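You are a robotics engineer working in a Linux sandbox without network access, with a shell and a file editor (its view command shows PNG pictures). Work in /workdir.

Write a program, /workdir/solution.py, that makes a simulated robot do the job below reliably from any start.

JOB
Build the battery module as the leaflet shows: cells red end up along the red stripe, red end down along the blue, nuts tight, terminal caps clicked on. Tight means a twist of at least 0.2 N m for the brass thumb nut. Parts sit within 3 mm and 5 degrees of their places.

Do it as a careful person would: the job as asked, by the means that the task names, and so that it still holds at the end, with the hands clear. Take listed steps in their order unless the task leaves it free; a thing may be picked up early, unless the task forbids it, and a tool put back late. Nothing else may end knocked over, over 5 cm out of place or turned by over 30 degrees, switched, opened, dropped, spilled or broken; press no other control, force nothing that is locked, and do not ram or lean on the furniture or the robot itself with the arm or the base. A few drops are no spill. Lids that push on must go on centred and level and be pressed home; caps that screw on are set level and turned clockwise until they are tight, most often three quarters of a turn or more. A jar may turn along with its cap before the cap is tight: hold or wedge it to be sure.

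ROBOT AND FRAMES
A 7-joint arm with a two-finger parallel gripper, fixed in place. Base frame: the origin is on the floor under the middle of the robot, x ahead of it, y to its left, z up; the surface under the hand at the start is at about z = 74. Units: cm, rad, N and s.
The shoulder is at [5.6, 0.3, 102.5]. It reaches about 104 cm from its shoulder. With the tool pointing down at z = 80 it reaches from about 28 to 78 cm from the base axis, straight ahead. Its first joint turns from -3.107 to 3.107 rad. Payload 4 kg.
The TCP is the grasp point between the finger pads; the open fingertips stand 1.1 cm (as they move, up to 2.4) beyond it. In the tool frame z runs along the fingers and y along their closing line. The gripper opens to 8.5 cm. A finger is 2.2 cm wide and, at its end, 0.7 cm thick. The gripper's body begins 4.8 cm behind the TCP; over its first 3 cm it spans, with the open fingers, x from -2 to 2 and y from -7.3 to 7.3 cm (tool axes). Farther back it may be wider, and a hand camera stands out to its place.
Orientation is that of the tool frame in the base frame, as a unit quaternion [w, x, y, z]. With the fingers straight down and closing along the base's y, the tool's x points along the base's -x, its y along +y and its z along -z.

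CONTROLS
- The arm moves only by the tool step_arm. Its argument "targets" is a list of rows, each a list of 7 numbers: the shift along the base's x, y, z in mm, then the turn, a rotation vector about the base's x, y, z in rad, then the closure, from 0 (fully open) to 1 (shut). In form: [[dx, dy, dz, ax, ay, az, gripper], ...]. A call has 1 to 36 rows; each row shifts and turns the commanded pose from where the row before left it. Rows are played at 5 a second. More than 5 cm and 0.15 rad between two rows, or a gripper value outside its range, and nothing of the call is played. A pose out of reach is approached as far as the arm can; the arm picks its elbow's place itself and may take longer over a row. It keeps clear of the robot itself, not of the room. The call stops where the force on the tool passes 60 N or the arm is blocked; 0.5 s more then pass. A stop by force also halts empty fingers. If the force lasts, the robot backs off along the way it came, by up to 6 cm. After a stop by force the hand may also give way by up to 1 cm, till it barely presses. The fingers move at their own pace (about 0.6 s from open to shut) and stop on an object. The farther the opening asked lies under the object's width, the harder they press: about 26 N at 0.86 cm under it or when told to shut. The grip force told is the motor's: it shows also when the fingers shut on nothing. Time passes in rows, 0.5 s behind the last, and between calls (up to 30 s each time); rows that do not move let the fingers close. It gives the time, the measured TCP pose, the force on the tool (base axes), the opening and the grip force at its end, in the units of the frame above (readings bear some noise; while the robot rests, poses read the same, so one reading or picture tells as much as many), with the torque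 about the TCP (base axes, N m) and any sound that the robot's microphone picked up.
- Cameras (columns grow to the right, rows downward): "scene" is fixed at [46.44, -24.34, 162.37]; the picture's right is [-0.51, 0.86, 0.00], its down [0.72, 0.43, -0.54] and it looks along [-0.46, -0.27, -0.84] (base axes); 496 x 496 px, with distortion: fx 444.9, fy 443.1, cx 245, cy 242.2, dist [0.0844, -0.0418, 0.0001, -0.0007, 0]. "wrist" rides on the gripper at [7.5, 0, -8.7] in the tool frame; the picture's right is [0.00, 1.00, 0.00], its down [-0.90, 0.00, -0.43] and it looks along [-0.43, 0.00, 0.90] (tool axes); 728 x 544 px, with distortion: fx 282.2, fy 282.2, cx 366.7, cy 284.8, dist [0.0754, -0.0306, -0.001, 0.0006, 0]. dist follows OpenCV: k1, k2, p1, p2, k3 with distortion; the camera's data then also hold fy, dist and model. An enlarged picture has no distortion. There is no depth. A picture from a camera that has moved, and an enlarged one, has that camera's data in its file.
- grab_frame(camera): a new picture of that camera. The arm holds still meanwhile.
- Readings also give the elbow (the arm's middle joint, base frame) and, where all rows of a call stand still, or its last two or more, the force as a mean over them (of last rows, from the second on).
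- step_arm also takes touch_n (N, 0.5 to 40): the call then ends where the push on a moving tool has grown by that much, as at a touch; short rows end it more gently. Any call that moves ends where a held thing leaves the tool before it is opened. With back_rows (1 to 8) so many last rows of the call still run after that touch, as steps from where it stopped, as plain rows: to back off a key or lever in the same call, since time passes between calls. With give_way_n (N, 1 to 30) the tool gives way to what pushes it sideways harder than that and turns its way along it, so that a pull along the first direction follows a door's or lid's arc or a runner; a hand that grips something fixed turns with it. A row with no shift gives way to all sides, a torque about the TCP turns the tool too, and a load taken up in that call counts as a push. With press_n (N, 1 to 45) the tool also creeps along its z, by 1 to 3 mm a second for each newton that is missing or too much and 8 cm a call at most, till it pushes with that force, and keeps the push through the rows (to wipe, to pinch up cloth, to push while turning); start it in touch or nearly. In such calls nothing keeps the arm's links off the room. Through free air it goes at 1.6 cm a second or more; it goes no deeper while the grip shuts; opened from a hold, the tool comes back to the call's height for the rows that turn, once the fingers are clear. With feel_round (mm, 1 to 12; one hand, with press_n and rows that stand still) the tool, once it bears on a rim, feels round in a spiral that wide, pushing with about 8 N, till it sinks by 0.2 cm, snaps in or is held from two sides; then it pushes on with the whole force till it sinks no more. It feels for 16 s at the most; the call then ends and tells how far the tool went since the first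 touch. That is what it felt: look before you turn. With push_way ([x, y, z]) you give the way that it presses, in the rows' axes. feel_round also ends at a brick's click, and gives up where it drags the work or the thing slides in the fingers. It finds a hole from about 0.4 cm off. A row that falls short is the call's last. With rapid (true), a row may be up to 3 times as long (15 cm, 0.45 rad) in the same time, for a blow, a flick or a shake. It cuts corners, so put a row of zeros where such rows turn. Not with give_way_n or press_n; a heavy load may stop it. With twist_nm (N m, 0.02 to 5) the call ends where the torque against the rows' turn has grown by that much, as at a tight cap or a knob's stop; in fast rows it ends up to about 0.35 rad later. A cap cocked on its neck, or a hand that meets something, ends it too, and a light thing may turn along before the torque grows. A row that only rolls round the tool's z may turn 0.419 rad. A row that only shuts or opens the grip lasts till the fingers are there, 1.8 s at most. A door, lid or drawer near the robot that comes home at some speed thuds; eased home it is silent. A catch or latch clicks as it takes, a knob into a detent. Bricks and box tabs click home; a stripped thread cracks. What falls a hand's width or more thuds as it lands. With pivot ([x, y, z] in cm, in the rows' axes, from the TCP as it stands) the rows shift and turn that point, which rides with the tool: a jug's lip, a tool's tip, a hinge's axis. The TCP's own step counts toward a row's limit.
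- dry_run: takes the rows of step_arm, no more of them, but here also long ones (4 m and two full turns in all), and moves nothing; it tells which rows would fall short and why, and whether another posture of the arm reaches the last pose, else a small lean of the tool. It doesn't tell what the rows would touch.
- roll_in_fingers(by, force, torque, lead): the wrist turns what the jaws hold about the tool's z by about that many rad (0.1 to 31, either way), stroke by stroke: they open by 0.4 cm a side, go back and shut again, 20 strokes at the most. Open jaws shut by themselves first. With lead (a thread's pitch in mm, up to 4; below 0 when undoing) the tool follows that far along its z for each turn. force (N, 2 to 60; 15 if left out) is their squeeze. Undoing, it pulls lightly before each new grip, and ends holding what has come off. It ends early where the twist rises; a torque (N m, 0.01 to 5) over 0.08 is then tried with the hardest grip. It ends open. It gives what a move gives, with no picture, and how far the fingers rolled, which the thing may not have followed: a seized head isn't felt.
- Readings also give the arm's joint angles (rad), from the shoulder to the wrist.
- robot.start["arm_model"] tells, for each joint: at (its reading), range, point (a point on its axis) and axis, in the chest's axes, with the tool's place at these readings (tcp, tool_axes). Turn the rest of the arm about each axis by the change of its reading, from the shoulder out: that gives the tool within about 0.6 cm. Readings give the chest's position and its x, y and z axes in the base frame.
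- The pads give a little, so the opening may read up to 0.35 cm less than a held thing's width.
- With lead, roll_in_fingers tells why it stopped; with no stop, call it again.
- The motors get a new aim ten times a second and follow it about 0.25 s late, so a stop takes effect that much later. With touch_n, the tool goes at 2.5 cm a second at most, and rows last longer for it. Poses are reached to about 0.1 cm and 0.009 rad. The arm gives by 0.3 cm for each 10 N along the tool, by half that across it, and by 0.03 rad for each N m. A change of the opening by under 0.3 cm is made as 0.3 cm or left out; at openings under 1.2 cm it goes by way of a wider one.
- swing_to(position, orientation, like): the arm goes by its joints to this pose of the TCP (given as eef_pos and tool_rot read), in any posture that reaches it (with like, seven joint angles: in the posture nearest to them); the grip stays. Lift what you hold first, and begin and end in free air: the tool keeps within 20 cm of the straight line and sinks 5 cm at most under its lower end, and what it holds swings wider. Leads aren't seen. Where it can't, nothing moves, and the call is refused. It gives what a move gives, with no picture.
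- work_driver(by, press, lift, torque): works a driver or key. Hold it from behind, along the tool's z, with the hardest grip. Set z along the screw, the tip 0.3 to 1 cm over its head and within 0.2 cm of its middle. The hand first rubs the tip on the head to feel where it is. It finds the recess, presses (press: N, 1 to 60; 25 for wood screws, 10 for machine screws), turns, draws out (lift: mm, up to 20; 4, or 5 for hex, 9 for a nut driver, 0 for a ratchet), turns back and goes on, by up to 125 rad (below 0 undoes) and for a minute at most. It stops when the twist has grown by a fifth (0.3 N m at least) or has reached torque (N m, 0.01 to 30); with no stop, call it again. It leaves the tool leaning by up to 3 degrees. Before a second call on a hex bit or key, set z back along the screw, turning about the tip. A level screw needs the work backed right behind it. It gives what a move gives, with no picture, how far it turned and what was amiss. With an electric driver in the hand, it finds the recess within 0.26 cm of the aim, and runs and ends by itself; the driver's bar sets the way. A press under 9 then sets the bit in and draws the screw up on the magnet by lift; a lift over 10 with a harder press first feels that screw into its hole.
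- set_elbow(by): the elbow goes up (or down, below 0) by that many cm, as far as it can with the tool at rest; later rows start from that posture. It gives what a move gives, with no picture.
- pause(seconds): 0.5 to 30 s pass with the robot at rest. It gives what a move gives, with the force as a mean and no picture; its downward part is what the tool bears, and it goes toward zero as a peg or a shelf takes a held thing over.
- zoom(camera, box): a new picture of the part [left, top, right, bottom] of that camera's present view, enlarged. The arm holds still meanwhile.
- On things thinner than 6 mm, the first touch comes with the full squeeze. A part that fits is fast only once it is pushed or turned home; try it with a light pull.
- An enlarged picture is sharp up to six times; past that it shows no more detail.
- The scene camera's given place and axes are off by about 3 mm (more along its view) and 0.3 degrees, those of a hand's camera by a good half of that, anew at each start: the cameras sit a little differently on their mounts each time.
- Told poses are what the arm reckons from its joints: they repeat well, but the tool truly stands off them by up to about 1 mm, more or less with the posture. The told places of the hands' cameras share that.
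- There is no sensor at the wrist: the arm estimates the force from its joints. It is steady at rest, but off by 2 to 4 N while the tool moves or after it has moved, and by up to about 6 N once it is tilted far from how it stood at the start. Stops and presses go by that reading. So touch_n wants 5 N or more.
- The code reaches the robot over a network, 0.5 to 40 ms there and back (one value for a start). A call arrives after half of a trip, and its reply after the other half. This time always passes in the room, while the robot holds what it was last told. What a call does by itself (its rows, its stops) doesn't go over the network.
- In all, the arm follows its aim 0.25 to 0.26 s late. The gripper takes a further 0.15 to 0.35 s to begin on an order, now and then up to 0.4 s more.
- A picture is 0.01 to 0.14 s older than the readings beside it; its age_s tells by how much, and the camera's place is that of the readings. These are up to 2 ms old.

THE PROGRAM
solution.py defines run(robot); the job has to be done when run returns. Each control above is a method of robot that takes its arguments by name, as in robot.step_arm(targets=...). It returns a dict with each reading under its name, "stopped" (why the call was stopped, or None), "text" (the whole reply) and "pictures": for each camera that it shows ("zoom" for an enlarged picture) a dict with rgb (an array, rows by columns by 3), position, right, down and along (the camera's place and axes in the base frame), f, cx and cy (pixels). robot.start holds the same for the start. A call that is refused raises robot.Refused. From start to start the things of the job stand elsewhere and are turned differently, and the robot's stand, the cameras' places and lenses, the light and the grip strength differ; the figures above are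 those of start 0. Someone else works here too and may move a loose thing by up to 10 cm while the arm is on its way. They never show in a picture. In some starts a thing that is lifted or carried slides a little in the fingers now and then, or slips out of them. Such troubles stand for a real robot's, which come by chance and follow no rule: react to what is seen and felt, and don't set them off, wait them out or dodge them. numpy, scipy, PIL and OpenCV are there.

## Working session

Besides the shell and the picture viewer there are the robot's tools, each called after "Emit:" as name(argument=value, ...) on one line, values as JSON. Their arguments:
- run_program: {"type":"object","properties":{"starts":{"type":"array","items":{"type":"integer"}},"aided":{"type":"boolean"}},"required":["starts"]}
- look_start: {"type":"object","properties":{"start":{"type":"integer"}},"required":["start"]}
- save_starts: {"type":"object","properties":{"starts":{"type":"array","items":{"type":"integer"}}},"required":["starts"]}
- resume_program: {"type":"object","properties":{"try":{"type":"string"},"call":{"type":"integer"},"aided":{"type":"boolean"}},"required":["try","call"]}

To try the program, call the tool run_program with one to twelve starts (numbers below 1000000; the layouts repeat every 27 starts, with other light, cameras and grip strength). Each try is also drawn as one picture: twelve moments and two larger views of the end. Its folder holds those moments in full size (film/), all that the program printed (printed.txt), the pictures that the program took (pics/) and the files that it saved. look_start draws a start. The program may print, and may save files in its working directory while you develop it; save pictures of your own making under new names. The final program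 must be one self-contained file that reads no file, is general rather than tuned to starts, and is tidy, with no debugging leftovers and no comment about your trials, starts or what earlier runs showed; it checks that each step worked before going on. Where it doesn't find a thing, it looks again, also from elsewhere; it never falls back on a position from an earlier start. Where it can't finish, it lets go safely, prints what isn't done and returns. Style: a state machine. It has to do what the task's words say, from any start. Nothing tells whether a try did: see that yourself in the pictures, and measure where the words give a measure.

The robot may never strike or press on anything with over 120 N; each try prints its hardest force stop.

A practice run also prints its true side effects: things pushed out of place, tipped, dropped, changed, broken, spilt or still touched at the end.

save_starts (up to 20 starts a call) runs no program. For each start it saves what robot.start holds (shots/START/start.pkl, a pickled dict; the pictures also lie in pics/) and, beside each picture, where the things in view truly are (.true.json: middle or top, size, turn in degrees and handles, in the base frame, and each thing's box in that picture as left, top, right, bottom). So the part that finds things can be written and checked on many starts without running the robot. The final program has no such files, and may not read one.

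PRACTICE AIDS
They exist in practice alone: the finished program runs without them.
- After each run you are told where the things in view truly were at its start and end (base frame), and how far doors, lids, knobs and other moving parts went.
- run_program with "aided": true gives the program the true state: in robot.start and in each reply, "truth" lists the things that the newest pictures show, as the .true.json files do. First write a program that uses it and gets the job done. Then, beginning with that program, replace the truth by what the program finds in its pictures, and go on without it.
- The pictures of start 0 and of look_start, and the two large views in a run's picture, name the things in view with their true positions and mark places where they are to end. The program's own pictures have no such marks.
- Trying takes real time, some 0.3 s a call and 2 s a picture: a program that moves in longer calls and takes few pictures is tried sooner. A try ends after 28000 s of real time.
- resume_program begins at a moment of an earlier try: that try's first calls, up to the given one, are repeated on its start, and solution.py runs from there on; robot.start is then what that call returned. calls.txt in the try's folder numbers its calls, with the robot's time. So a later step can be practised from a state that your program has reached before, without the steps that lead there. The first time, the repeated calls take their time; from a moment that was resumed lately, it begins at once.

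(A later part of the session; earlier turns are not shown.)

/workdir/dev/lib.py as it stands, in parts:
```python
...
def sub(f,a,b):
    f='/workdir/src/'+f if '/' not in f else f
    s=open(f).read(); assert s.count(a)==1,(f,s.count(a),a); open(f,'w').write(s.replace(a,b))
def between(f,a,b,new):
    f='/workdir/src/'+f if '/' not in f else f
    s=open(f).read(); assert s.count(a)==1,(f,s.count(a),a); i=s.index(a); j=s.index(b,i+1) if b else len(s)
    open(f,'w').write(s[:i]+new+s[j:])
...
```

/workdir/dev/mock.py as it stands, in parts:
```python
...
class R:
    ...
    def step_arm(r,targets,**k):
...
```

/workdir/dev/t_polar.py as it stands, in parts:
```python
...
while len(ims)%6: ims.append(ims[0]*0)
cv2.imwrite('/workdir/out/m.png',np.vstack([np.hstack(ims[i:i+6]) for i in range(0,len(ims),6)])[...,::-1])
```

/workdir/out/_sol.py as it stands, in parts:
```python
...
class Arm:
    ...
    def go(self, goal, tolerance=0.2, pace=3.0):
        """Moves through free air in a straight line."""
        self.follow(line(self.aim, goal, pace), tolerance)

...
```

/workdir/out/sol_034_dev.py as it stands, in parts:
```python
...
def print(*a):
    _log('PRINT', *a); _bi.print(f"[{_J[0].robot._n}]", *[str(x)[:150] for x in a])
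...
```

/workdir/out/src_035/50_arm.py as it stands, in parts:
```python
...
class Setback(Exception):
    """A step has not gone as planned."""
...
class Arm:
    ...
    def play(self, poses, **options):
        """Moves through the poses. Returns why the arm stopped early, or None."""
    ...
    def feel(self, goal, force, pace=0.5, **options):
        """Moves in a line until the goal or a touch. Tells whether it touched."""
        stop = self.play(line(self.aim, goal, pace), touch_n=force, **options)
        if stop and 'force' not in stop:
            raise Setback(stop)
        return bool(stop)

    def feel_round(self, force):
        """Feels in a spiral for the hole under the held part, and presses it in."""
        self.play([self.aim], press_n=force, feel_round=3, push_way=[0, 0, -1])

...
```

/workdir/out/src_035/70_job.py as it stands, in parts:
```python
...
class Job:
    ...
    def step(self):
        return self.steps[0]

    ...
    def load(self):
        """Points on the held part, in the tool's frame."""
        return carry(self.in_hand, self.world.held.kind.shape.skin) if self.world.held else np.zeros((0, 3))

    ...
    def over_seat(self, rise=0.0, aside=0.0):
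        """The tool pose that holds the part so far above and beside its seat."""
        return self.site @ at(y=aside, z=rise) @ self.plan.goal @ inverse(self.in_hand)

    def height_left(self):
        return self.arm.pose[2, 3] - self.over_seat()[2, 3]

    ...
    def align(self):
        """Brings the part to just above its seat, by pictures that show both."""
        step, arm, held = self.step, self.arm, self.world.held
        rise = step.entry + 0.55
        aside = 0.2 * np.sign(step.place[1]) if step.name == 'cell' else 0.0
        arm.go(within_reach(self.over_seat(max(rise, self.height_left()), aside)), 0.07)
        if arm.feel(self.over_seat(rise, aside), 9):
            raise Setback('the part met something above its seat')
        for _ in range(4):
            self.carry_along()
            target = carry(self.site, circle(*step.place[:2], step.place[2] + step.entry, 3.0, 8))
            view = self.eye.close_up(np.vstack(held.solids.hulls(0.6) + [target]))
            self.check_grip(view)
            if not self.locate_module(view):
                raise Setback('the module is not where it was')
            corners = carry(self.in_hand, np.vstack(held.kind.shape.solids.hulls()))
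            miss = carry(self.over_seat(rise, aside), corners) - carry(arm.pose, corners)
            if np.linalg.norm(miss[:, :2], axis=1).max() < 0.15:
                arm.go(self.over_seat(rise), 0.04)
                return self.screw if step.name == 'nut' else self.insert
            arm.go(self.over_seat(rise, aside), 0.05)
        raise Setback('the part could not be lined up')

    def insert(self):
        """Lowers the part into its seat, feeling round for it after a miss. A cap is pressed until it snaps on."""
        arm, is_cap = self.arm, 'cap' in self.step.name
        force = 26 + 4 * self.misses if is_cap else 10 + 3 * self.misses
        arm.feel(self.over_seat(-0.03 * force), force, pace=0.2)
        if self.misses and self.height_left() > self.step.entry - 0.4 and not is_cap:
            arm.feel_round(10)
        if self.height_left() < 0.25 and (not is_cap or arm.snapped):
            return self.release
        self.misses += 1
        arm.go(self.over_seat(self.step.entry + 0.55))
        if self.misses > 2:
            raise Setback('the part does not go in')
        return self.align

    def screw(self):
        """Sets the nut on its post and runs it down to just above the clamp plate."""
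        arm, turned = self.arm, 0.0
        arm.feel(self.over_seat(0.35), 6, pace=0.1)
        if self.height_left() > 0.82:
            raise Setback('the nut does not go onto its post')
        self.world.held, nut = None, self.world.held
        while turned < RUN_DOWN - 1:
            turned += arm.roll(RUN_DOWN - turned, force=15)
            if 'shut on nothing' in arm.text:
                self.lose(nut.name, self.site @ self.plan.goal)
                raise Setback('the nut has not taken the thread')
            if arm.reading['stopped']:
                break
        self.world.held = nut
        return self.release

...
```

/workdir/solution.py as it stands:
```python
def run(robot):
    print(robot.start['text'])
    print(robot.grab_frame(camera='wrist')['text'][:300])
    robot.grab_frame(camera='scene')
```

Emit:
resume_program(try="035_start442", call=417)

```text
start 442: the program ran to its end; ended at 1065 s after 2 calls; force stops 0; side effects: bm minus cap is still touched; picture: runs/036_start442/film.png
truly, at the start (base frame, cm): module base middle [44.0, -60.0, 79.0], turned 78.0 degrees; cooling plate middle [73.6, -37.4, 75.3], turned 124.0 degrees; upper cell frame middle [18.6, -72.9, 76.3], turned -113.0 degrees; clamp plate middle [30.6, -82.7, 75.6], turned -126.0 degrees; round battery cell middle [61.0, -37.6, 77.6], turned -156.0 degrees; round battery cell middle [57.7, -39.1, 77.6], turned -156.0 degrees; round battery cell middle [54.4, -40.6, 77.6], turned -156.0 degrees; round battery cell middle [35.7, -40.0, 77.2], turned -180.0 degrees; round battery cell middle [62.9, -42.0, 77.6], turned -156.0 degrees; round battery cell middle [59.7, -43.4, 77.6], turned -156.0 degrees; round battery cell middle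 [56.4, -44.9, 77.6], turned -156.0 degrees; round battery cell middle [53.1, -46.4, 77.6], turned -156.0 degrees; nickel bus bar middle [3.8, -67.5, 75.3], turned 0.0 degrees; copper bus bar middle [8.9, -56.4, 75.3], turned -173.0 degrees; red terminal cap middle [21.9, -42.1, 74.8], turned -29.0 degrees; black terminal cap middle [36.4, -45.8, 74.8], turned -147.0 degrees
truly, at the end (base frame, cm): module base middle [40.0, -55.2, 79.0], turned 62.0 degrees; upper cell frame middle [40.0, -55.2, 82.6], turned -118.0 degrees; clamp plate middle [40.0, -55.2, 82.7], turned -118.0 degrees; copper bus bar middle [38.4, -54.4, 83.3], turned 62.0 degrees; red terminal cap middle [42.8, -53.8, 84.4], turned 78.0 degrees; black terminal cap middle [37.2, -56.7, 84.4], turned 109.0 degrees; brass thumb nut middle [43.5, -48.5, 83.8], turned -118.0 degrees; brass thumb nut middle [36.4, -61.9, 83.8], turned -175.0 degrees; graded cell holder middle [57.0, -42.0, 75.2], turned -156.0 degrees; plate rest middle [26.6, -79.7, 74.6], turned -126.0 degrees; battery module leaflet middle [64.6, -73.0, 87.3], turned -138.0 degrees
time_s: 1064.9
eef_pos: [37.29, -56.49, 86.53]
tool_rot: [-0.045, -0.514, 0.856, -0.026]
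ft_force: [-1.1, 3.9, 11.3]
moment: [-0.15, -0.03, 0.17]
grip_width: 1.47
finger_force: 25.0
joint angles: [-0.895, 0.927, 0.307, 1.007, -0.171, 1.18, -0.922]
elbow: [26.72, -26.71, 127.61]
joints allow a turn about the tool's z of: [2.443, -4.538]
chest position: [-0.02, 0.01, 102.48]
chest axes: [[1.0, 0.0, 0.0002], [0.0, 1.0, -0.0003], [-0.0002, 0.0003, 1.0]]
taken
```

```bash
cd /workdir && cp out/final_035.py solution.py; for r in runs/03[34]* runs/027*; do grep -A2 "STATE insert .* cap" $r/log.txt | grep -v STATE | grep touch_n | sed -E 's/stopped in row ([0-9]+): the force on the tool changed by as much[^{]*/TOUCH \1/; s/ +/ /g' | cut -c1-230; done | sed -E 's/^\[[0-9]+ [0-9]+s\] step_arm//' | head -90
```

```text
[461 1166s] 12r [ 0.024 0.01 -2.318] {'touch_n': 26} p [-0.87, -64.16, 86.34] F [-0.7, 8.5, 8.1] w 1.49 j37 0.1 -0.0 ['heard: snap'] 
[480 1192s] 12r [ 0.013 0.018 -2.345] {'touch_n': 26} p [2.37, -58.57, 86.33] F [1.6, 7.7, 11.8] w 1.49 j37 0.1 -0.1 ['heard: snap'] 
[382 1050s] 12r [-0.011 0.01 -2.344] {'touch_n': 26} p [37.53, 0.2, 86.05] F [-1.5, -0.1, 14.4] w 1.5 j37 0.1 0.6 ['heard: snap'] 
[401 1075s] 12r [-0.01 -0.012 -2.34 ] {'touch_n': 26} p [33.94, -5.04, 86.01] F [-3.3, 1.2, 14.6] w 1.5 j37 0.1 0.5 ['heard: snap'] 
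[392 1027s] 12r [ 0.009 0. -2.329] {'touch_n': 26} p [63.07, -3.86, 86.3] F [-5.1, -1.1, 10.6] w 1.44 j37 0.0 -0.1 ['heard: snap'] 
[410 1052s] 12r [-0.023 0.004 -2.333] {'touch_n': 26} p [69.36, -5.21, 86.23] F [-4.7, 0.0, 9.8] w 1.48 j37 0.0 -0.0 ['heard: snap'] 
[381 1039s] 12r [ 0.022 0.015 -2.344] {'touch_n': 26} p [63.85, -8.54, 86.31] F [-2.6, 0.8, 11.7] w 1.48 j37 -0.2 -0.1 ['heard: snap'] 
[401 1065s] 12r [ 0.013 -0.008 -2.32 ] {'touch_n': 26} p [69.52, -11.24, 86.24] F [-2.1, 1.2, 10.4] w 1.48 j37 -0.2 -0.0 ['heard: snap'] 
[432 1109s] 12r [-0.009 0.023 -2.35 ] {'touch_n': 26} p [55.09, -45.47, 86.21] F [-5.9, 3.5, 11.1] w 1.44 j37 0.0 0.4 ['heard: snap'] 
[450 1133s] 12r [ 0.023 0.008 -2.333] {'touch_n': 26} p [49.2, -47.66, 86.33] F [-4.0, 2.6, 8.6] w 1.47 j37 0.0 0.5 ['heard: snap'] 
[389 1010s] 12r [ 0.004 0.013 -2.341] {'touch_n': 26} p [-0.74, -59.33, 86.32] F [3.7, 5.2, 14.2] w 1.47 j37 -0.0 -0.0 ['heard: snap'] 
[408 1036s] 12r [ 0.015 0.006 -2.342] {'touch_n': 26} p [1.34, -65.24, 86.33] F [3.9, 4.6, 13.2] w 1.44 j37 -0.0 -0.0 ['heard: snap'] 
[479 1260s] 12r [-0.007 0.037 -2.333] {'touch_n': 26} p [37.64, 0.18, 86.24] F [-5.5, -0.1, 19.4] w 1.48 j37 -0.0 0.5 ['heard: snap'] 
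[497 1286s] 12r [-0.006 -0.012 -2.342] {'touch_n': 26} p [34.15, -5.01, 86.23] F [-6.5, -1.9, 23.2] w 1.48 j37 0.0 0.4 ['heard: snap'] 
[386 1033s] 12r [-0.014 -0.003 -2.359] {'touch_n': 26} p [55.74, -10.14, 86.31] F [-2.4, 0.3, 16.6] w 1.47 j37 -0.2 0.3 ['heard: snap'] 
[404 1059s] 12r [ 0.015 -0.008 -2.311] {'touch_n': 26} p [50.78, -14.18, 86.22] F [-3.9, 0.8, 17.7] w 1.47 j37 -0.2 0.4 ['heard: snap'] 
[428 1101s] 12r [ 0.003 0.012 -2.296] {'touch_n': 26} p [44.98, -47.67, 86.28] F [-2.5, 5.9, 10.2] w 1.48 j37 0.0 0.2 ['heard: snap'] 
[447 1126s] 12r [-0.027 -0.031 -2.334] {'touch_n': 26} p [51.03, -49.46, 86.23] F [-2.6, 5.4, 10.3] w 1.48 j37 0.1 0.1 ['heard: snap'] 
[414 1093s] 12r [ 0.016 0.004 -2.346] {'touch_n': 26} p [52.39, -48.35, 86.32] F [0.6, 3.8, 15.3] w 1.47 j37 -0.0 0.6 ['heard: snap'] 
[434 1121s] 12r [-0.022 0.022 -2.35 ] {'touch_n': 26} p [46.07, -49.92, 86.36] F [-1.6, 3.9, 14.0] w 1.47 j37 -0.0 0.8 ['heard: snap'] 
[386 1020s] 12r [-0.018 0.021 -2.355] {'touch_n': 26} p [68.66, -7.96, 86.3] F [-5.1, 0.6, 13.6] w 1.48 j37 -0.1 0.1 ['heard: snap'] 
[404 1045s] 12r [ 0.01 0.029 -2.32 ] {'touch_n': 26} p [63.55, -4.14, 86.23] F [-2.9, 0.4, 11.7] w 1.48 j37 -0.0 0.0 ['heard: snap'] 
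[394 1042s] 12r [-0.016 0.011 -2.324] {'touch_n': 26} p [40.89, -53.76, 86.24] F [-3.0, 5.0, 11.9] w 1.47 j37 0.0 -0.1 ['heard: snap'] 
[412 1066s] 12r [-0.009 -0.027 -2.356] {'touch_n': 26} p [41.7, -47.46, 86.29] F [-3.2, 3.8, 14.5] w 1.47 j37 0.0 -0.1 ['heard: snap'] 
[535 1456s] 12r [ 0.019 0.025 -2.364] {'touch_n': 26} p [66.25, -1.26, 86.22] F [-3.9, 1.8, 11.1] w 1.44 j37 -0.1 0.3 ['heard: snap'] 
[553 1481s] 12r [ 0.014 -0.006 -2.297] {'touch_n': 26} p [61.62, -5.67, 86.19] F [-2.3, 1.9, 10.6] w 1.49 j37 -0.1 0.4 ['heard: snap'] 
[439 1185s] 12r [-0.008 0.014 -2.34 ] {'touch_n': 26} p [46.9, -42.33, 86.31] F [-5.8, 1.5, 14.8] w 1.49 j37 -0.1 0.0 ['heard: snap'] 
[457 1211s] 12r [ 0.001 0.015 -2.332] {'touch_n': 26} p [48.67, -48.33, 86.19] F [-2.3, 2.5, 10.6] w 1.49 j37 -0.1 -0.1 ['heard: snap'] 
[404 1018s] 12r [-0.004 -0.022 -2.313] {'touch_n': 26} p [52.99, -47.1, 86.26] F [-0.6, 1.3, 12.4] w 1.48 j37 0.0 0.5 ['heard: snap'] 
[425 1044s] 12r [ 0.021 0.001 -2.295] {'touch_n': 26} p [46.8, -49.31, 86.44] F [-1.5, 1.2, 12.8] w 1.48 j37 -0.1 0.8 ['heard: snap'] 
[404 1030s] 12r [-0.003 0.033 -2.316] {'touch_n': 26} p [68.49, -5.61, 86.27] F [-4.5, 0.2, 11.8] w 1.5 j37 -0.1 0.3 ['heard: snap'] 
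[422 1058s] 12r [ 0.007 0.005 -2.313] {'touch_n': 26} p [63.78, -9.92, 86.26] F [-1.3, -0.3, 11.1] w 1.5 j37 -0.1 0.4 ['heard: snap'] 
[456 1176s] 12r [-0.013 -0.025 -2.325] {'touch_n': 26} p [67.03, 5.62, 86.2] F [-4.9, -1.5, 11.6] w 1.45 j37 -0.0 0.2 ['heard: snap'] 
[474 1201s] 12r [-0.005 0.035 -2.337] {'touch_n': 26} p [62.41, 1.23, 86.25] F [-4.5, -2.1, 12.7] w 1.48 j37 -0.0 0.3 ['heard: snap'] 
[500 1260s] 12r [ 0.034 -0.005 -2.351] {'touch_n': 26} p [68.48, -8.04, 86.32] F [-3.0, 2.3, 11.4] w 1.49 j37 -0.0 0.1 ['heard: snap'] 
[519 1286s] 12r [ 0.011 0.022 -2.343] {'touch_n': 26} p [63.55, -4.28, 86.29] F [-4.1, 0.9, 15.2] w 1.49 j37 -0.0 0.0 ['heard: snap'] 
[490 1250s] 12r [-0.009 0.017 -2.326] {'touch_n': 26} p [64.6, -5.57, 86.37] F [-5.0, 0.7, 11.1] w 1.47 j37 -0.2 0.4 ['heard: snap'] 
[508 1274s] 12r [-0.031 0.007 -2.338] {'touch_n': 26} p [69.04, -0.94, 86.24] F [-6.2, -0.1, 9.7] w 1.47 j37 -0.2 0.3 ['heard: snap'] 
[423 1089s] 12r [ 0.023 0.023 -2.35 ] {'touch_n': 26} p [-0.65, -64.21, 86.22] F [-0.6, 5.3, 12.3] w 1.48 j37 0.1 -0.0 ['heard: snap'] 
[441 1115s] 12r [ 0.004 0.032 -2.336] {'touch_n': 26} p [2.61, -58.55, 86.31] F [-0.9, 7.2, 11.2] w 1.48 j37 0.1 -0.1 ['heard: snap'] 
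[380 991s] 12r [ 0.003 0.004 -2.325] {'touch_n': 26} p [37.45, 0.15, 86.27] F [-5.6, -1.5, 15.0] w 1.48 j37 0.2 0.7 ['heard: snap'] 
[480 1203s] 12r [-0.02 -0.016 -2.326] {'touch_n': 26} p [33.92, -5.05, 86.34] F [-3.9, -1.7, 19.4] w 1.48 j37 0.1 0.5 ['heard: snap'] 
[569 1442s] 12r [-0.003 -0.022 -2.333] {'touch_n': 26} p [53.33, -44.24, 86.24] F [-4.5, 1.4, 8.8] w 1.47 j37 0.1 -0.0 ['heard: snap'] 
[589 1470s] 12r [-0.019 0.005 -2.356] {'touch_n': 26} p [50.89, -38.3, 86.32] F [-5.3, 2.4, 12.9] w 1.47 j37 0.1 0.2 ['heard: snap'] 
[457 1157s] 12r [-0.007 0.02 -2.333] {'touch_n': 26} p [40.25, -53.41, 86.27] F [-0.3, 6.1, 13.6] w 1.44 j37 0.1 -0.0 ['heard: snap'] 
[475 1182s] 12r [-0.001 0.001 -2.314] {'touch_n': 26} p [41.03, -47.18, 86.31] F [-1.9, 3.9, 13.5] w 1.44 j37 0.1 -0.1 ['heard: snap'] 
[414 1118s] 12r [ 0. -0.017 -2.34 ] {'touch_n': 26} p [63.13, -3.93, 86.26] F [-4.2, 0.6, 14.6] w 1.47 j37 -0.2 -0.1 ['heard: snap'] 
[435 1146s] 12r [-0.004 0.01 -2.306] {'touch_n': 26} p [69.28, -5.25, 86.25] F [-1.9, 0.8, 13.8] w 1.47 j37 -0.1 -0.1 ['heard: snap'] 
[384 996s] 12r [-0.015 0.019 -2.359] {'touch_n': 26} p [66.09, -1.5, 86.35] F [-3.7, -0.1, 13.0] w 1.48 j37 -0.1 0.3 ['heard: snap'] 
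[403 1022s] 12r [-0.015 0.024 -2.357] {'touch_n': 26} p [61.44, -5.89, 86.16] F [-4.8, 0.9, 14.1] w 1.48 j37 -0.1 0.4 ['heard: snap'] 
[397 1035s] 12r [-0.02 0.015 -2.349] {'touch_n': 26} p [46.97, -42.35, 86.31] F [-4.6, 3.6, 13.1] w 1.48 j37 -0.1 0.1 ['heard: snap'] 
[417 1063s] 12r [ 0.009 0.002 -2.347] {'touch_n': 26} p [48.68, -48.36, 86.24] F [-3.1, 3.5, 11.7] w 1.48 j37 0.0 -0.1 ['heard: snap'] 
[397 1354s] 12r [ 0.008 0.006 -2.33 ] {'touch_n': 26} p [52.43, -47.68, 86.29] F [-3.4, 2.4, 11.6] w 1.48 j37 -0.2 0.4 ['heard: snap'] 
[416 1378s] 12r [-0.007 -0.03 -2.308] {'touch_n': 26} p [46.35, -49.88, 86.38] F [-4.1, 3.2, 10.8] w 1.48 j37 -0.3 0.7 ['heard: snap'] 
[486 1258s] 12r [-0.01 0.008 -2.345] {'touch_n': 26} p [68.4, -5.67, 86.27] F [-5.3, -0.1, 12.1] w 1.5 j37 -0.1 0.4 ['heard: snap'] 
[505 1285s] 12r [ 0.02 0.007 -2.313] {'touch_n': 26} p [63.7, -9.95, 86.3] F [-6.2, 2.1, 12.8] w 1.5 j37 -0.1 0.4 ['heard: snap'] 
[385 1005s] 12r [ 0.01 -0.005 -2.337] {'touch_n': 26} p [66.96, 5.6, 86.28] F [-7.5, 2.0, 12.1] w 1.48 j37 -0.1 0.2 ['heard: snap'] 
[403 1031s] 12r [ 0.034 0.009 -2.336] {'touch_n': 26} p [62.38, 1.24, 86.22] F [-6.3, 2.2, 9.8] w 1.44 j37 -0.1 0.2 ['heard: snap'] 
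[390 1160s] 12r [ 0.016 -0.001 -2.345] {'touch_n': 26} p [68.39, -8.0, 86.24] F [-3.5, 0.2, 14.7] w 1.47 j37 -0.1 0.0 ['heard: snap'] 
[409 1187s] 12r [-0.011 0.024 -2.349] {'touch_n': 26} p [63.46, -4.2, 86.18] F [-4.7, -0.5, 13.1] w 1.47 j37 -0.1 -0.0 ['heard: snap'] 
[386 1011s] 12r [-0.003 -0.007 -2.349] {'touch_n': 26} p [64.85, -5.49, 86.24] F [-3.3, 0.5, 12.6] w 1.48 j37 -0.1 0.4 ['heard: snap'] 
[405 1036s] 12r [-0.005 -0.015 -2.343] {'touch_n': 26} p [69.12, -0.86, 86.16] F [-3.3, 1.2, 14.5] w 1.48 j37 -0.1 0.3 ['heard: snap'] 
[402 1038s] 12r [-0.003 -0.012 -2.326] {'touch_n': 26} p [-0.25, -64.55, 86.29] F [-0.2, 3.4, 12.3] w 1.48 j37 0.2 0.0 
[408 1044s] 13r [-0.022 -0.013 -2.444] {'touch_n': 30} p [-0.27, -64.59, 86.28] F [1.0, 5.1, 13.8] w 1.48 j37 0.2 0.0 
[414 1050s] 13r [-0.012 -0.002 -2.575] {'touch_n': 34} p [-0.28, -64.57, 86.27] F [1.4, 5.0, 17.5] w 1.48 j37 0.2 0.0 
[441 1090s] 12r [-0.002 0.036 -2.335] {'touch_n': 26} p [-0.31, -64.57, 86.26] F [-0.1, 3.0, 12.4] w 1.48 j37 0.1 0.2 
[447 1096s] 13r [ 0.004 -0.006 -2.469] {'touch_n': 30} p [-0.33, -64.56, 86.24] F [0.0, 5.7, 13.2] w 1.48 j37 0.1 0.2 
[453 1102s] 13r [-0.015 0.014 -2.592] {'touch_n': 34} p [-0.36, -64.58, 86.21] F [-0.5, 6.6, 17.3] w 1.48 j37 0.1 0.2 
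[480 1141s] 12r [-0.023 -0.011 -2.325] {'touch_n': 26} p [-0.27, -64.52, 86.24] F [-0.9, 5.3, 12.2] w 1.43 j37 0.2 -0.2 
[487 1148s] 13r [-0.028 -0.009 -2.439] {'touch_n': 30} p [-0.23, -64.52, 86.24] F [0.6, 5.7, 16.2] w 1.43 j37 0.2 -0.2 
[493 1154s] 13r [ 0.001 0.012 -2.556] {'touch_n': 34} p [-0.2, -64.49, 86.23] F [0.6, 5.8, 17.0] w 1.43 j37 0.2 -0.2 
[521 1200s] 12r [-0.011 0.02 -2.357] {'touch_n': 26} p [-0.25, -64.54, 86.36] F [-0.1, 3.5, 12.9] w 1.48 j37 0.3 -0.5 
[527 1206s] 13r [ 0.019 -0.002 -2.438] {'touch_n': 30} p [-0.29, -64.51, 86.34] F [-0.1, 6.2, 14.6] w 1.48 j37 0.3 -0.5 
[533 1212s] 13r [ 0.003 0.004 -2.556] {'touch_n': 34} p [-0.24, -64.56, 86.35] F [0.2, 6.4, 17.9] w 1.48 j37 0.3 -0.5 
[562 1257s] 12r [ 0.015 0.011 -2.347] {'touch_n': 26} p [-0.21, -64.5, 86.3] F [-0.1, 4.4, 14.2] w 1.48 j37 0.4 -0.7 
[569 1264s] 13r [ 0.028 0.021 -2.444] {'touch_n': 30} p [-0.2, -64.5, 86.28] F [0.2, 5.4, 16.4] w 1.48 j37 0.4 -0.7 
[576 1270s] 13r [ 0.016 0.025 -2.573] {'touch_n': 34} p [-0.19, -64.59, 86.31] F [0.7, 6.3, 18.0] w 1.48 j37 0.4 -0.7 
[604 1317s] 12r [-0.026 -0.012 -2.317] {'touch_n': 26} p [-0.23, -64.59, 86.26] F [-0.7, 4.0, 14.0] w 1.48 j37 0.4 -1.0 
[611 1324s] 13r [-0.003 0.022 -2.459] {'touch_n': 30} p [-0.21, -64.59, 86.26] F [-0.5, 3.8, 14.1] w 1.48 j37 0.4 -1.0 
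[617 1330s] 13r [ 0.026 0.023 -2.587] {'touch_n': 34} p [-0.19, -64.61, 86.25] F [-0.4, 6.3, 17.2] w 1.48 j37 0.4 -1.0 
[643 1370s] 12r [ 0.004 0.006 -2.301] {'touch_n': 26} p [-0.32, -64.58, 86.22] F [0.5, 3.3, 10.8] w 1.48 j37 -0.1 0.9 
[651 1377s] 13r [ 0.024 0.009 -2.472] {'touch_n': 30} p [-0.27, -64.56, 86.23] F [0.7, 5.1, 14.6] w 1.48 j37 -0.1 0.9 
[660 1385s] 13r [ 0.034 -0.009 -2.563] {'touch_n': 34} p [-0.37, -64.64, 86.23] F [-0.5, 5.8, 17.3] w 1.48 j37 -0.1 0.9 
[690 1439s] 12r [ 0.007 -0.021 -2.316] {'touch_n': 26} p [-0.25, -64.65, 86.23] F [-0.4, 4.7, 14.8] w 1.48 j37 -0.1 1.2 
[698 1447s] 13r [ 0.03 0.023 -2.466] {'touch_n': 30} p [-0.36, -64.66, 86.25] F [1.0, 5.4, 15.1] w 1.48 j37 -0.1 1.2 
[706 1454s] 13r [ 0.035 -0.006 -2.546] {'touch_n': 34} p [-0.31, -64.67, 86.25] F [-0.7, 6.0, 17.4] w 1.48 j37 -0.1 1.2 
[411 1125s] 12r [ 0.007 -0.014 -2.32 ] {'touch_n': 26} p [52.09, -43.5, 86.36] F [-4.6, 4.0, 12.0] w 1.48 j37 0.0 -0.2 ['heard: snap'] 
[430 1151s] 12r [-0.007 -0.009 -2.363] {'touch_n': 26} p [52.19, -37.47, 86.24] F [-4.3, 1.8, 12.5] w 1.48 j37 0.0 -0.3 ['heard: snap'] 
[410 1071s] 12r [-0.02 -0.008 -2.306] {'touch_n': 26} p [41.07, -53.67, 86.35] F [-2.7, 2.3, 12.6] w 1.48 j37 0.1 -0.0 ['heard: snap'] 
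[428 1096s] 12r [-0.009 0.006 -2.355] {'touch_n': 26} p [41.82, -47.4, 86.22] F [-3.4, 4.5, 14.9] w 1.44 j37 0.1 -0.1 ['heard: snap'] 
```

```bash
cd /workdir && cat dev/build.py
```

```text
"""build.py [final] | [resume SNAPFILE]"""
import glob,sys,re,os
src=''.join(open(f).read() for f in sorted(glob.glob('/workdir/src/*.py')))
if sys.argv[1:2]!=['final']:
    job=src[src.index('class Job'):]
    states=sorted(set(re.findall(r'return self\.(\w+)\b(?![(.\[])',job)+re.findall(r'(?:else|=) self\.(\w+)\b(?![(.\[])',job))&set(re.findall(r'\n    def (\w+)\(self\)',job))-set(re.findall(r'@property\n    def (\w+)',job)))
    res=repr(open(sys.argv[2],'rb').read()) if sys.argv[1:2]==['resume'] else None
    src+=f'\n\nSTATES = {states}\nRESUME = {res}\nDROPS = {os.environ.get("DROPS", "{}")}\nSEED = {os.environ.get("SEED", 0)}\n'+open('/workdir/dev/tail.py').read()
compile(src,'s','exec'); open('/workdir/solution.py','w').write(src); print(len(src.split('\n')),'lines')
```

```bash
cd /workdir && cat > solution.py <<'E'
def show(r):
    print(' | '.join(l for l in r['text'].split('\n') if not l.startswith(('chest','joint','elbow','tool_rot','finger'))))
def run(robot):
    show(robot.start)
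    c=1-0.5/8.52
    show(robot.step_arm(targets=[[0,0,-23.3/12,0,0,0,c]]*12,touch_n=26))
    show(robot.step_arm(targets=[[0,0,2,0,0,0,c]]*4))
    show(robot.step_arm(targets=[[0,0,1,0,0,0,c]]*12,touch_n=8))
    show(robot.step_arm(targets=[[0,0,0,0,0,0,c]]*2))
E
```

```text
(no output)
```

Emit:
resume_program(try="035_start442", call=416)

```text
start 442: the program ran to its end; ended at 1069 s after 4 calls; force stops 0; side effects: bm minus cap is still touched; picture: runs/037_start442/film.png
truly, at the start (base frame, cm): module base middle [44.0, -60.0, 79.0], turned 78.0 degrees; cooling plate middle [73.6, -37.4, 75.3], turned 124.0 degrees; upper cell frame middle [18.6, -72.9, 76.3], turned -113.0 degrees; clamp plate middle [30.6, -82.7, 75.6], turned -126.0 degrees; round battery cell middle [61.0, -37.6, 77.6], turned -156.0 degrees; round battery cell middle [57.7, -39.1, 77.6], turned -156.0 degrees; round battery cell middle [54.4, -40.6, 77.6], turned -156.0 degrees; round battery cell middle [35.7, -40.0, 77.2], turned -180.0 degrees; round battery cell middle [62.9, -42.0, 77.6], turned -156.0 degrees; round battery cell middle [59.7, -43.4, 77.6], turned -156.0 degrees; round battery cell middle [56.4, -44.9, 77.6], turned -156.0 degrees; round battery cell middle [53.1, -46.4, 77.6], turned -156.0 degrees; nickel bus bar middle [3.8, -67.5, 75.3], turned 0.0 degrees; copper bus bar middle [8.9, -56.4, 75.3], turned -173.0 degrees; red terminal cap middle [21.9, -42.1, 74.8], turned -29.0 degrees; black terminal cap middle [36.4, -45.8, 74.8], turned -147.0 degrees
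truly, at the end (base frame, cm): module base middle [40.0, -55.2, 79.0], turned 62.0 degrees; upper cell frame middle [40.0, -55.2, 82.6], turned -118.0 degrees; clamp plate middle [40.0, -55.2, 82.7], turned -118.0 degrees; copper bus bar middle [38.4, -54.4, 83.3], turned 62.0 degrees; red terminal cap middle [42.8, -53.8, 84.4], turned 78.0 degrees; black terminal cap middle [37.2, -56.7, 84.3], turned 109.0 degrees; brass thumb nut middle [43.5, -48.5, 83.8], turned -118.0 degrees; brass thumb nut middle [36.4, -61.9, 83.8], turned -175.0 degrees; graded cell holder middle [57.0, -42.0, 75.2], turned -156.0 degrees; plate rest middle [26.6, -79.7, 74.6], turned -126.0 degrees; battery module leaflet middle [64.6, -73.0, 87.3], turned -138.0 degrees
time_s: 1062.0 | eef_pos: [37.28, -56.46, 88.04] | ft_force: [0.1, 2.5, -1.0] | moment: [-0.4, 0.02, 0.13] | grip_width: 1.47
time_s: 1064.9 | eef_pos: [37.3, -56.48, 86.53] | ft_force: [-1.1, 4.0, 11.3] | moment: [-0.16, -0.01, 0.18] | grip_width: 1.47
time_s: 1066.3 | eef_pos: [37.31, -56.44, 86.45] | ft_force: [1.7, 0.5, -1.0] | moment: [-0.27, 0.07, 0.17] | grip_width: 1.47 | heard: snap
time_s: 1067.8 | eef_pos: [37.31, -56.44, 86.45] | ft_force: [1.2, 1.7, -1.6] | moment: [-0.23, 0.07, 0.15] | grip_width: 1.47 | stopped in row 5: the force on the tool changed by as much as was asked; the commanded pose now lies on the row's line, as far along as the tool got
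time_s: 1068.7 | eef_pos: [37.31, -56.44, 86.45] | ft_force: [1.4, 1.3, -0.3] | mean force: [1.32, 1.6, -0.78] | moment: [-0.22, 0.08, 0.15] | grip_width: 1.47
```

```bash
cd /workdir && cp out/final_035.py solution.py; cat > dev/t_check.py <<'E'
"""t_check.py run... : per run, the wrist view with the eight cells seated and the last wrist view"""
import sys,glob,json,numpy as np,cv2
from PIL import Image
rows=[]
for run in sys.argv[1:]:
    fs=sorted(glob.glob(run+'/pics/*_wrist.png'),key=lambda f:int(f.split('/')[-1].split('_')[0]))
    best=(-1,None)
    for f in fs[len(fs)//4:]:
        im=np.array(Image.open(f).convert('RGB')); hsv=cv2.cvtColor(cv2.GaussianBlur(im,(0,0),1),cv2.COLOR_RGB2HSV)[130:420,270:470].astype(int)
        h,s,v=hsv[...,0],hsv[...,1],hsv[...,2]
        red=((h<5)|(h>170))&(s>110)&(v>50); blue=(h>103)&(h<125)&(s>130)&(v>40); green=(h>55)&(h<80)&(s>130); orange=(h>6)&(h<16)&(s>130)&(v>120)
        sc=red.sum()*(blue.sum()>150)*(green.sum()>400)*(orange[:200].sum()<600)
        if sc>best[0]: best=(sc,f)
    a=np.array(Image.open(best[1]).convert('RGB'))[110:430,210:530]; b=np.array(Image.open(fs[-1]).convert('RGB'))[40:480,145:585]
    im=np.vstack([cv2.resize(x,(300,300),interpolation=cv2.INTER_AREA) for x in (a,b)]); cv2.putText(im,run.split('/')[-1],(3,13),0,.45,(255,255,0),1,cv2.LINE_AA); rows.append(im)
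while len(rows)%6: rows.append(rows[0]*0)
cv2.imwrite('/workdir/out/m.png',np.vstack([np.hstack(rows[i:i+6]) for i in range(0,len(rows),6)])[...,::-1])
E
python dev/t_check.py runs/035_*
```

```text
(no output)
```

View /workdir/out/m.png

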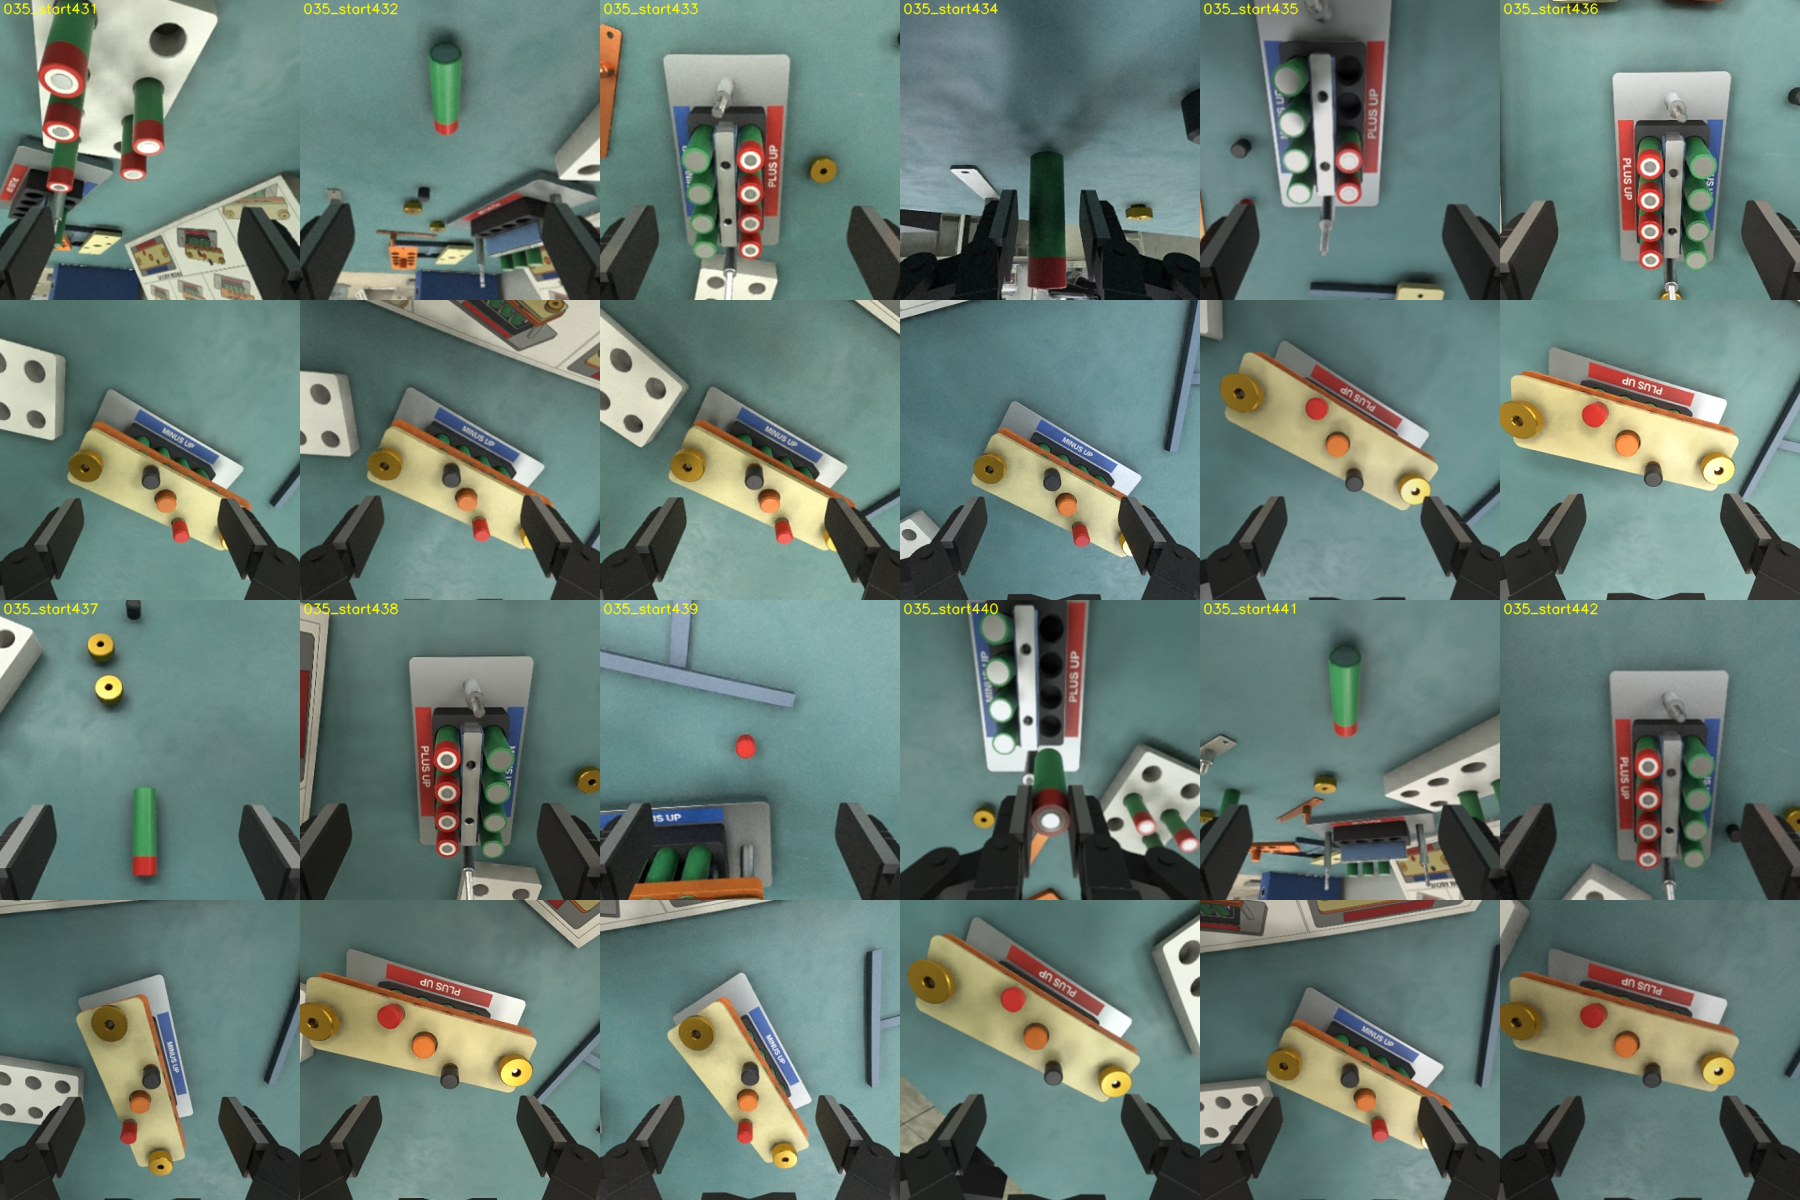

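```bash
cd /workdir && cat > dev/t_check.py <<'E'
"""t_check.py run... : per run, the wrist view with the eight cells seated and the last wrist view"""
import sys,glob,json,numpy as np,cv2
from PIL import Image
def masks(f):
    im=np.array(Image.open(f).convert('RGB')); hsv=cv2.cvtColor(cv2.GaussianBlur(im,(0,0),1),cv2.COLOR_RGB2HSV).astype(int)
    h,s,v=hsv[...,0],hsv[...,1],hsv[...,2]
    return (h>5)&(h<18)&(s>110)&(v>90), v<60
def spot(f):
    j=json.load(open(f[:-4]+'.json')); return np.array(j['position']),np.array(j['along'])
rows=[]
for run in sys.argv[1:]:
    fs=sorted(glob.glob(run+'/pics/*_wrist.png')+glob.glob(run+'/pics/*_zoom.png'),key=lambda f:int(f.split('/')[-1].split('_')[0]))
    zs=[i for i,f in enumerate(fs) if 'zoom' in f]
    k=next(i for i in zs[12:] if masks(fs[i])[0].mean()>0.06)
    ref=spot(fs[max(i for i in zs if i<k)])[0]; j=max(i for i in zs if i<k)
    cand=[f for f in fs[j+1:k] if 'wrist' in f]
    a=np.array(Image.open(cand[0]).convert('RGB'))[110:430,210:530]; b=np.array(Image.open([f for f in fs if 'wrist' in f][-1]).convert('RGB'))[40:480,145:585]
    im=np.vstack([cv2.resize(x,(300,300),interpolation=cv2.INTER_AREA) for x in ((a,b) if __import__('os').environ.get('END') else (a,))]); cv2.putText(im,run.split('/')[-1],(3,13),0,.45,(255,255,0),1,cv2.LINE_AA); rows.append(im)
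while len(rows)%6: rows.append(rows[0]*0)
cv2.imwrite('/workdir/out/m.png',np.vstack([np.hstack(rows[i:i+6]) for i in range(0,len(rows),6)])[...,::-1])
E
python dev/t_check.py runs/035_*
```

```text
(no output)
```

View /workdir/out/m.png

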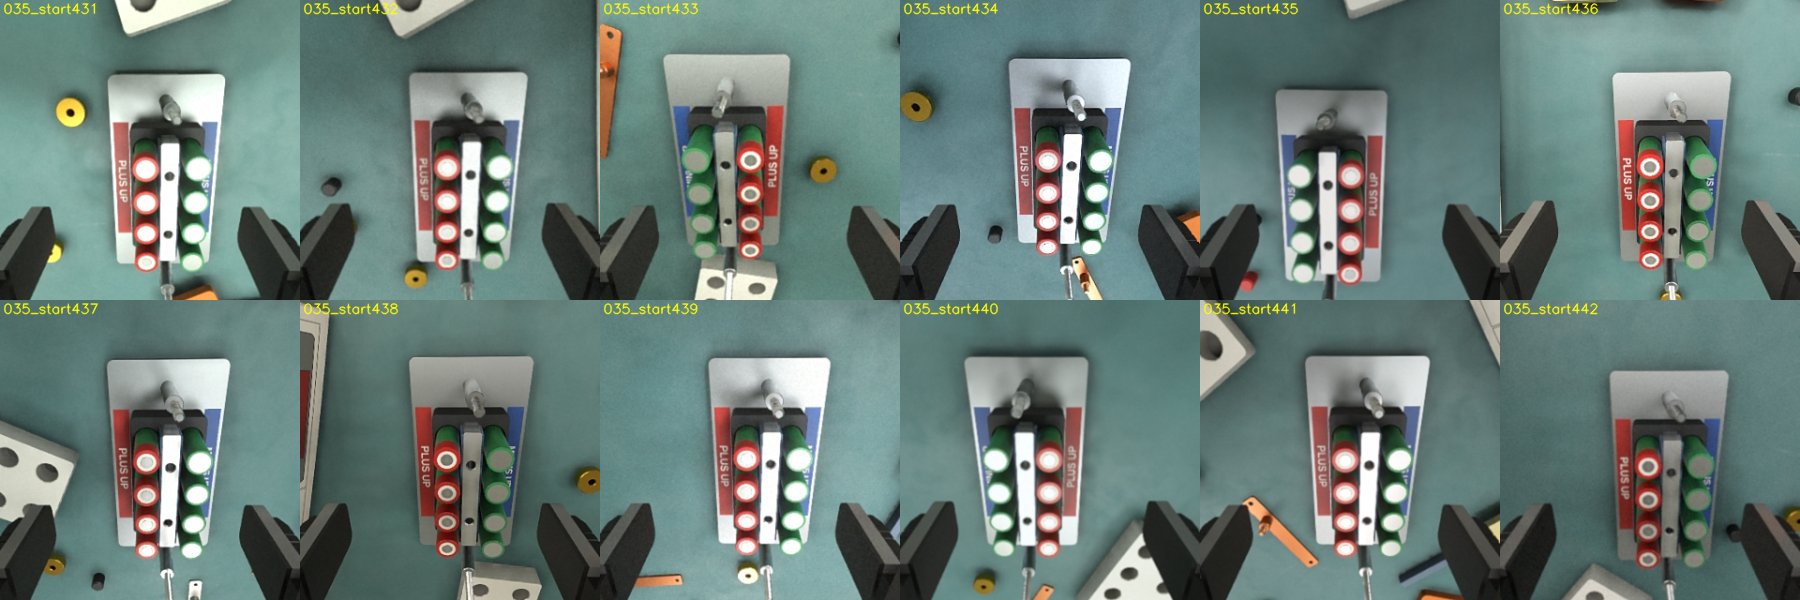

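```bash
cd /workdir && python - <<'E'
import sys; sys.path.insert(0,'dev')
from lib import *
between('70_job.py','    def insert(self):','    def screw(self):','''    def insert(self):
        """Lowers the part into its seat, feeling round for it after a miss."""
        force = 10 + 3 * self.misses
        self.arm.feel(self.over_seat(-0.03 * force), force, pace=0.2)
        if self.misses and self.height_left() > self.step.entry - 0.4:
            self.arm.feel_round(10)
        return self.release if self.height_left() < 0.25 else self.try_again

    def click_on(self):
        """Presses a cap onto its stud. It is on if it has snapped, or if it holds against a light pull."""
        arm, force = self.arm, 24 + 4 * self.misses
        arm.feel(self.over_seat(-0.055 * force), force, pace=0.2)
        snapped = arm.snapped
        arm.play([arm.pose] * 2)
        if snapped or arm.snapped or arm.feel(self.over_seat(self.step.entry), 8, pace=0.1):
            return self.release
        return self.try_again

    def try_again(self):
        self.misses += 1
        self.arm.go(self.over_seat(self.step.entry + 0.55))
        if self.misses > 2:
            raise Setback('the part does not go in')
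        return self.align

''')
sub('70_job.py',"return self.screw if step.name == 'nut' else self.insert","return self.screw if step.name == 'nut' else self.click_on if 'cap' in step.name else self.insert")
E
cat > solution.py <<'E'
def show(r):
    print(' | '.join(l for l in r['text'].split('\n') if not l.startswith(('chest','joint','elbow','tool_rot','finger'))))
    return r
def run(robot):
    z0=robot.start['eef_pos'][2]
    c=1-0.5/8.52
    r=show(robot.step_arm(targets=[[0,0,-28.7/15,0,0,0,c]]*15,touch_n=24))
    dz=0 if r['stopped'] else (r['eef_pos'][2]-(z0-2.87))*10
    show(robot.step_arm(targets=[[0,0,dz,0,0,0,c],[0,0,0,0,0,0,c]]))
    show(robot.step_arm(targets=[[0,0,1,0,0,0,c]]*10,touch_n=8))
    show(robot.step_arm(targets=[[0,0,0,0,0,0,1-2.05/8.52]]*2))
    show(robot.step_arm(targets=[[0,0,30,0,0,0,1-2.05/8.52]]*2))
E
```

```text
(no output)
```

Emit:
resume_program(try="035_start442", call=416)

```text
start 442: the program ran to its end; ended at 1070 s after 5 calls; force stops 0; side effects: none; picture: runs/038_start442/film.png
truly, at the start (base frame, cm): module base middle [44.0, -60.0, 79.0], turned 78.0 degrees; cooling plate middle [73.6, -37.4, 75.3], turned 124.0 degrees; upper cell frame middle [18.6, -72.9, 76.3], turned -113.0 degrees; clamp plate middle [30.6, -82.7, 75.6], turned -126.0 degrees; round battery cell middle [61.0, -37.6, 77.6], turned -156.0 degrees; round battery cell middle [57.7, -39.1, 77.6], turned -156.0 degrees; round battery cell middle [54.4, -40.6, 77.6], turned -156.0 degrees; round battery cell middle [35.7, -40.0, 77.2], turned -180.0 degrees; round battery cell middle [62.9, -42.0, 77.6], turned -156.0 degrees; round battery cell middle [59.7, -43.4, 77.6], turned -156.0 degrees; round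 battery cell middle [56.4, -44.9, 77.6], turned -156.0 degrees; round battery cell middle [53.1, -46.4, 77.6], turned -156.0 degrees; nickel bus bar middle [3.8, -67.5, 75.3], turned 0.0 degrees; copper bus bar middle [8.9, -56.4, 75.3], turned -173.0 degrees; red terminal cap middle [21.9, -42.1, 74.8], turned -29.0 degrees; black terminal cap middle [36.4, -45.8, 74.8], turned -147.0 degrees
truly, at the end (base frame, cm): module base middle [40.0, -55.2, 79.0], turned 62.0 degrees; upper cell frame middle [40.0, -55.2, 82.6], turned -118.0 degrees; clamp plate middle [40.0, -55.2, 82.7], turned -118.0 degrees; copper bus bar middle [38.4, -54.4, 83.3], turned 62.0 degrees; red terminal cap middle [42.8, -53.8, 84.4], turned 78.0 degrees; black terminal cap middle [37.2, -56.7, 84.3], turned 109.0 degrees; brass thumb nut middle [43.5, -48.5, 83.8], turned -118.0 degrees; brass thumb nut middle [36.4, -61.9, 83.8], turned -175.0 degrees; graded cell holder middle [57.0, -42.0, 75.2], turned -156.0 degrees; plate rest middle [26.6, -79.7, 74.6], turned -126.0 degrees; battery module leaflet middle [64.6, -73.0, 87.3], turned -138.0 degrees
time_s: 1065.5 | eef_pos: [37.29, -56.42, 86.44] | ft_force: [-0.7, 6.8, 19.1] | moment: [-0.13, 0.22, 0.14] | grip_width: 1.47 | heard: snap
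time_s: 1066.5 | eef_pos: [37.29, -56.42, 86.44] | ft_force: [2.1, 1.0, 2.8] | moment: [-0.26, 0.11, 0.16] | grip_width: 1.47
time_s: 1068.0 | eef_pos: [37.29, -56.43, 86.44] | ft_force: [1.8, 2.0, 0.3] | moment: [-0.19, 0.13, 0.14] | grip_width: 1.47 | stopped in row 5: the force on the tool changed by as much as was asked; the commanded pose now lies on the row's line, as far along as the tool got
time_s: 1069.3 | eef_pos: [37.29, -56.43, 86.45] | ft_force: [1.5, 0.8, 0.6] | mean force: [1.56, 1.25, 0.8] | moment: [-0.18, 0.1, 0.1] | grip_width: 2.0
time_s: 1070.4 | eef_pos: [37.33, -56.43, 92.45] | ft_force: [-0.1, -0.5, 0.3] | moment: [-0.05, -0.09, 0.13] | grip_width: 2.0
```

```bash
cd /workdir && sed -n 1,200p dev/mock.py | grep -n -i "snap\|cap" | head; python dev/mock.py 3 2>&1 | tail -3; python dev/build.py && grep -n "^STATES" solution.py | cut -c1-400
```

```text
27:        return r.read(text='heard: snap' if k.get('touch_n',0)>20 else '')
[387] The module is built.
3 calls 387 sim 452 cpu 43
3016 lines
2895:STATES = ['align', 'approach', 'bring', 'calibrate', 'choose', 'choose_grip', 'click_on', 'drag', 'examine', 'finish', 'insert', 'make_room', 'move_base', 'rake', 'recover', 'release', 'screw', 'set_down', 'survey', 'take', 'tighten', 'try_again', 'verify']
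```

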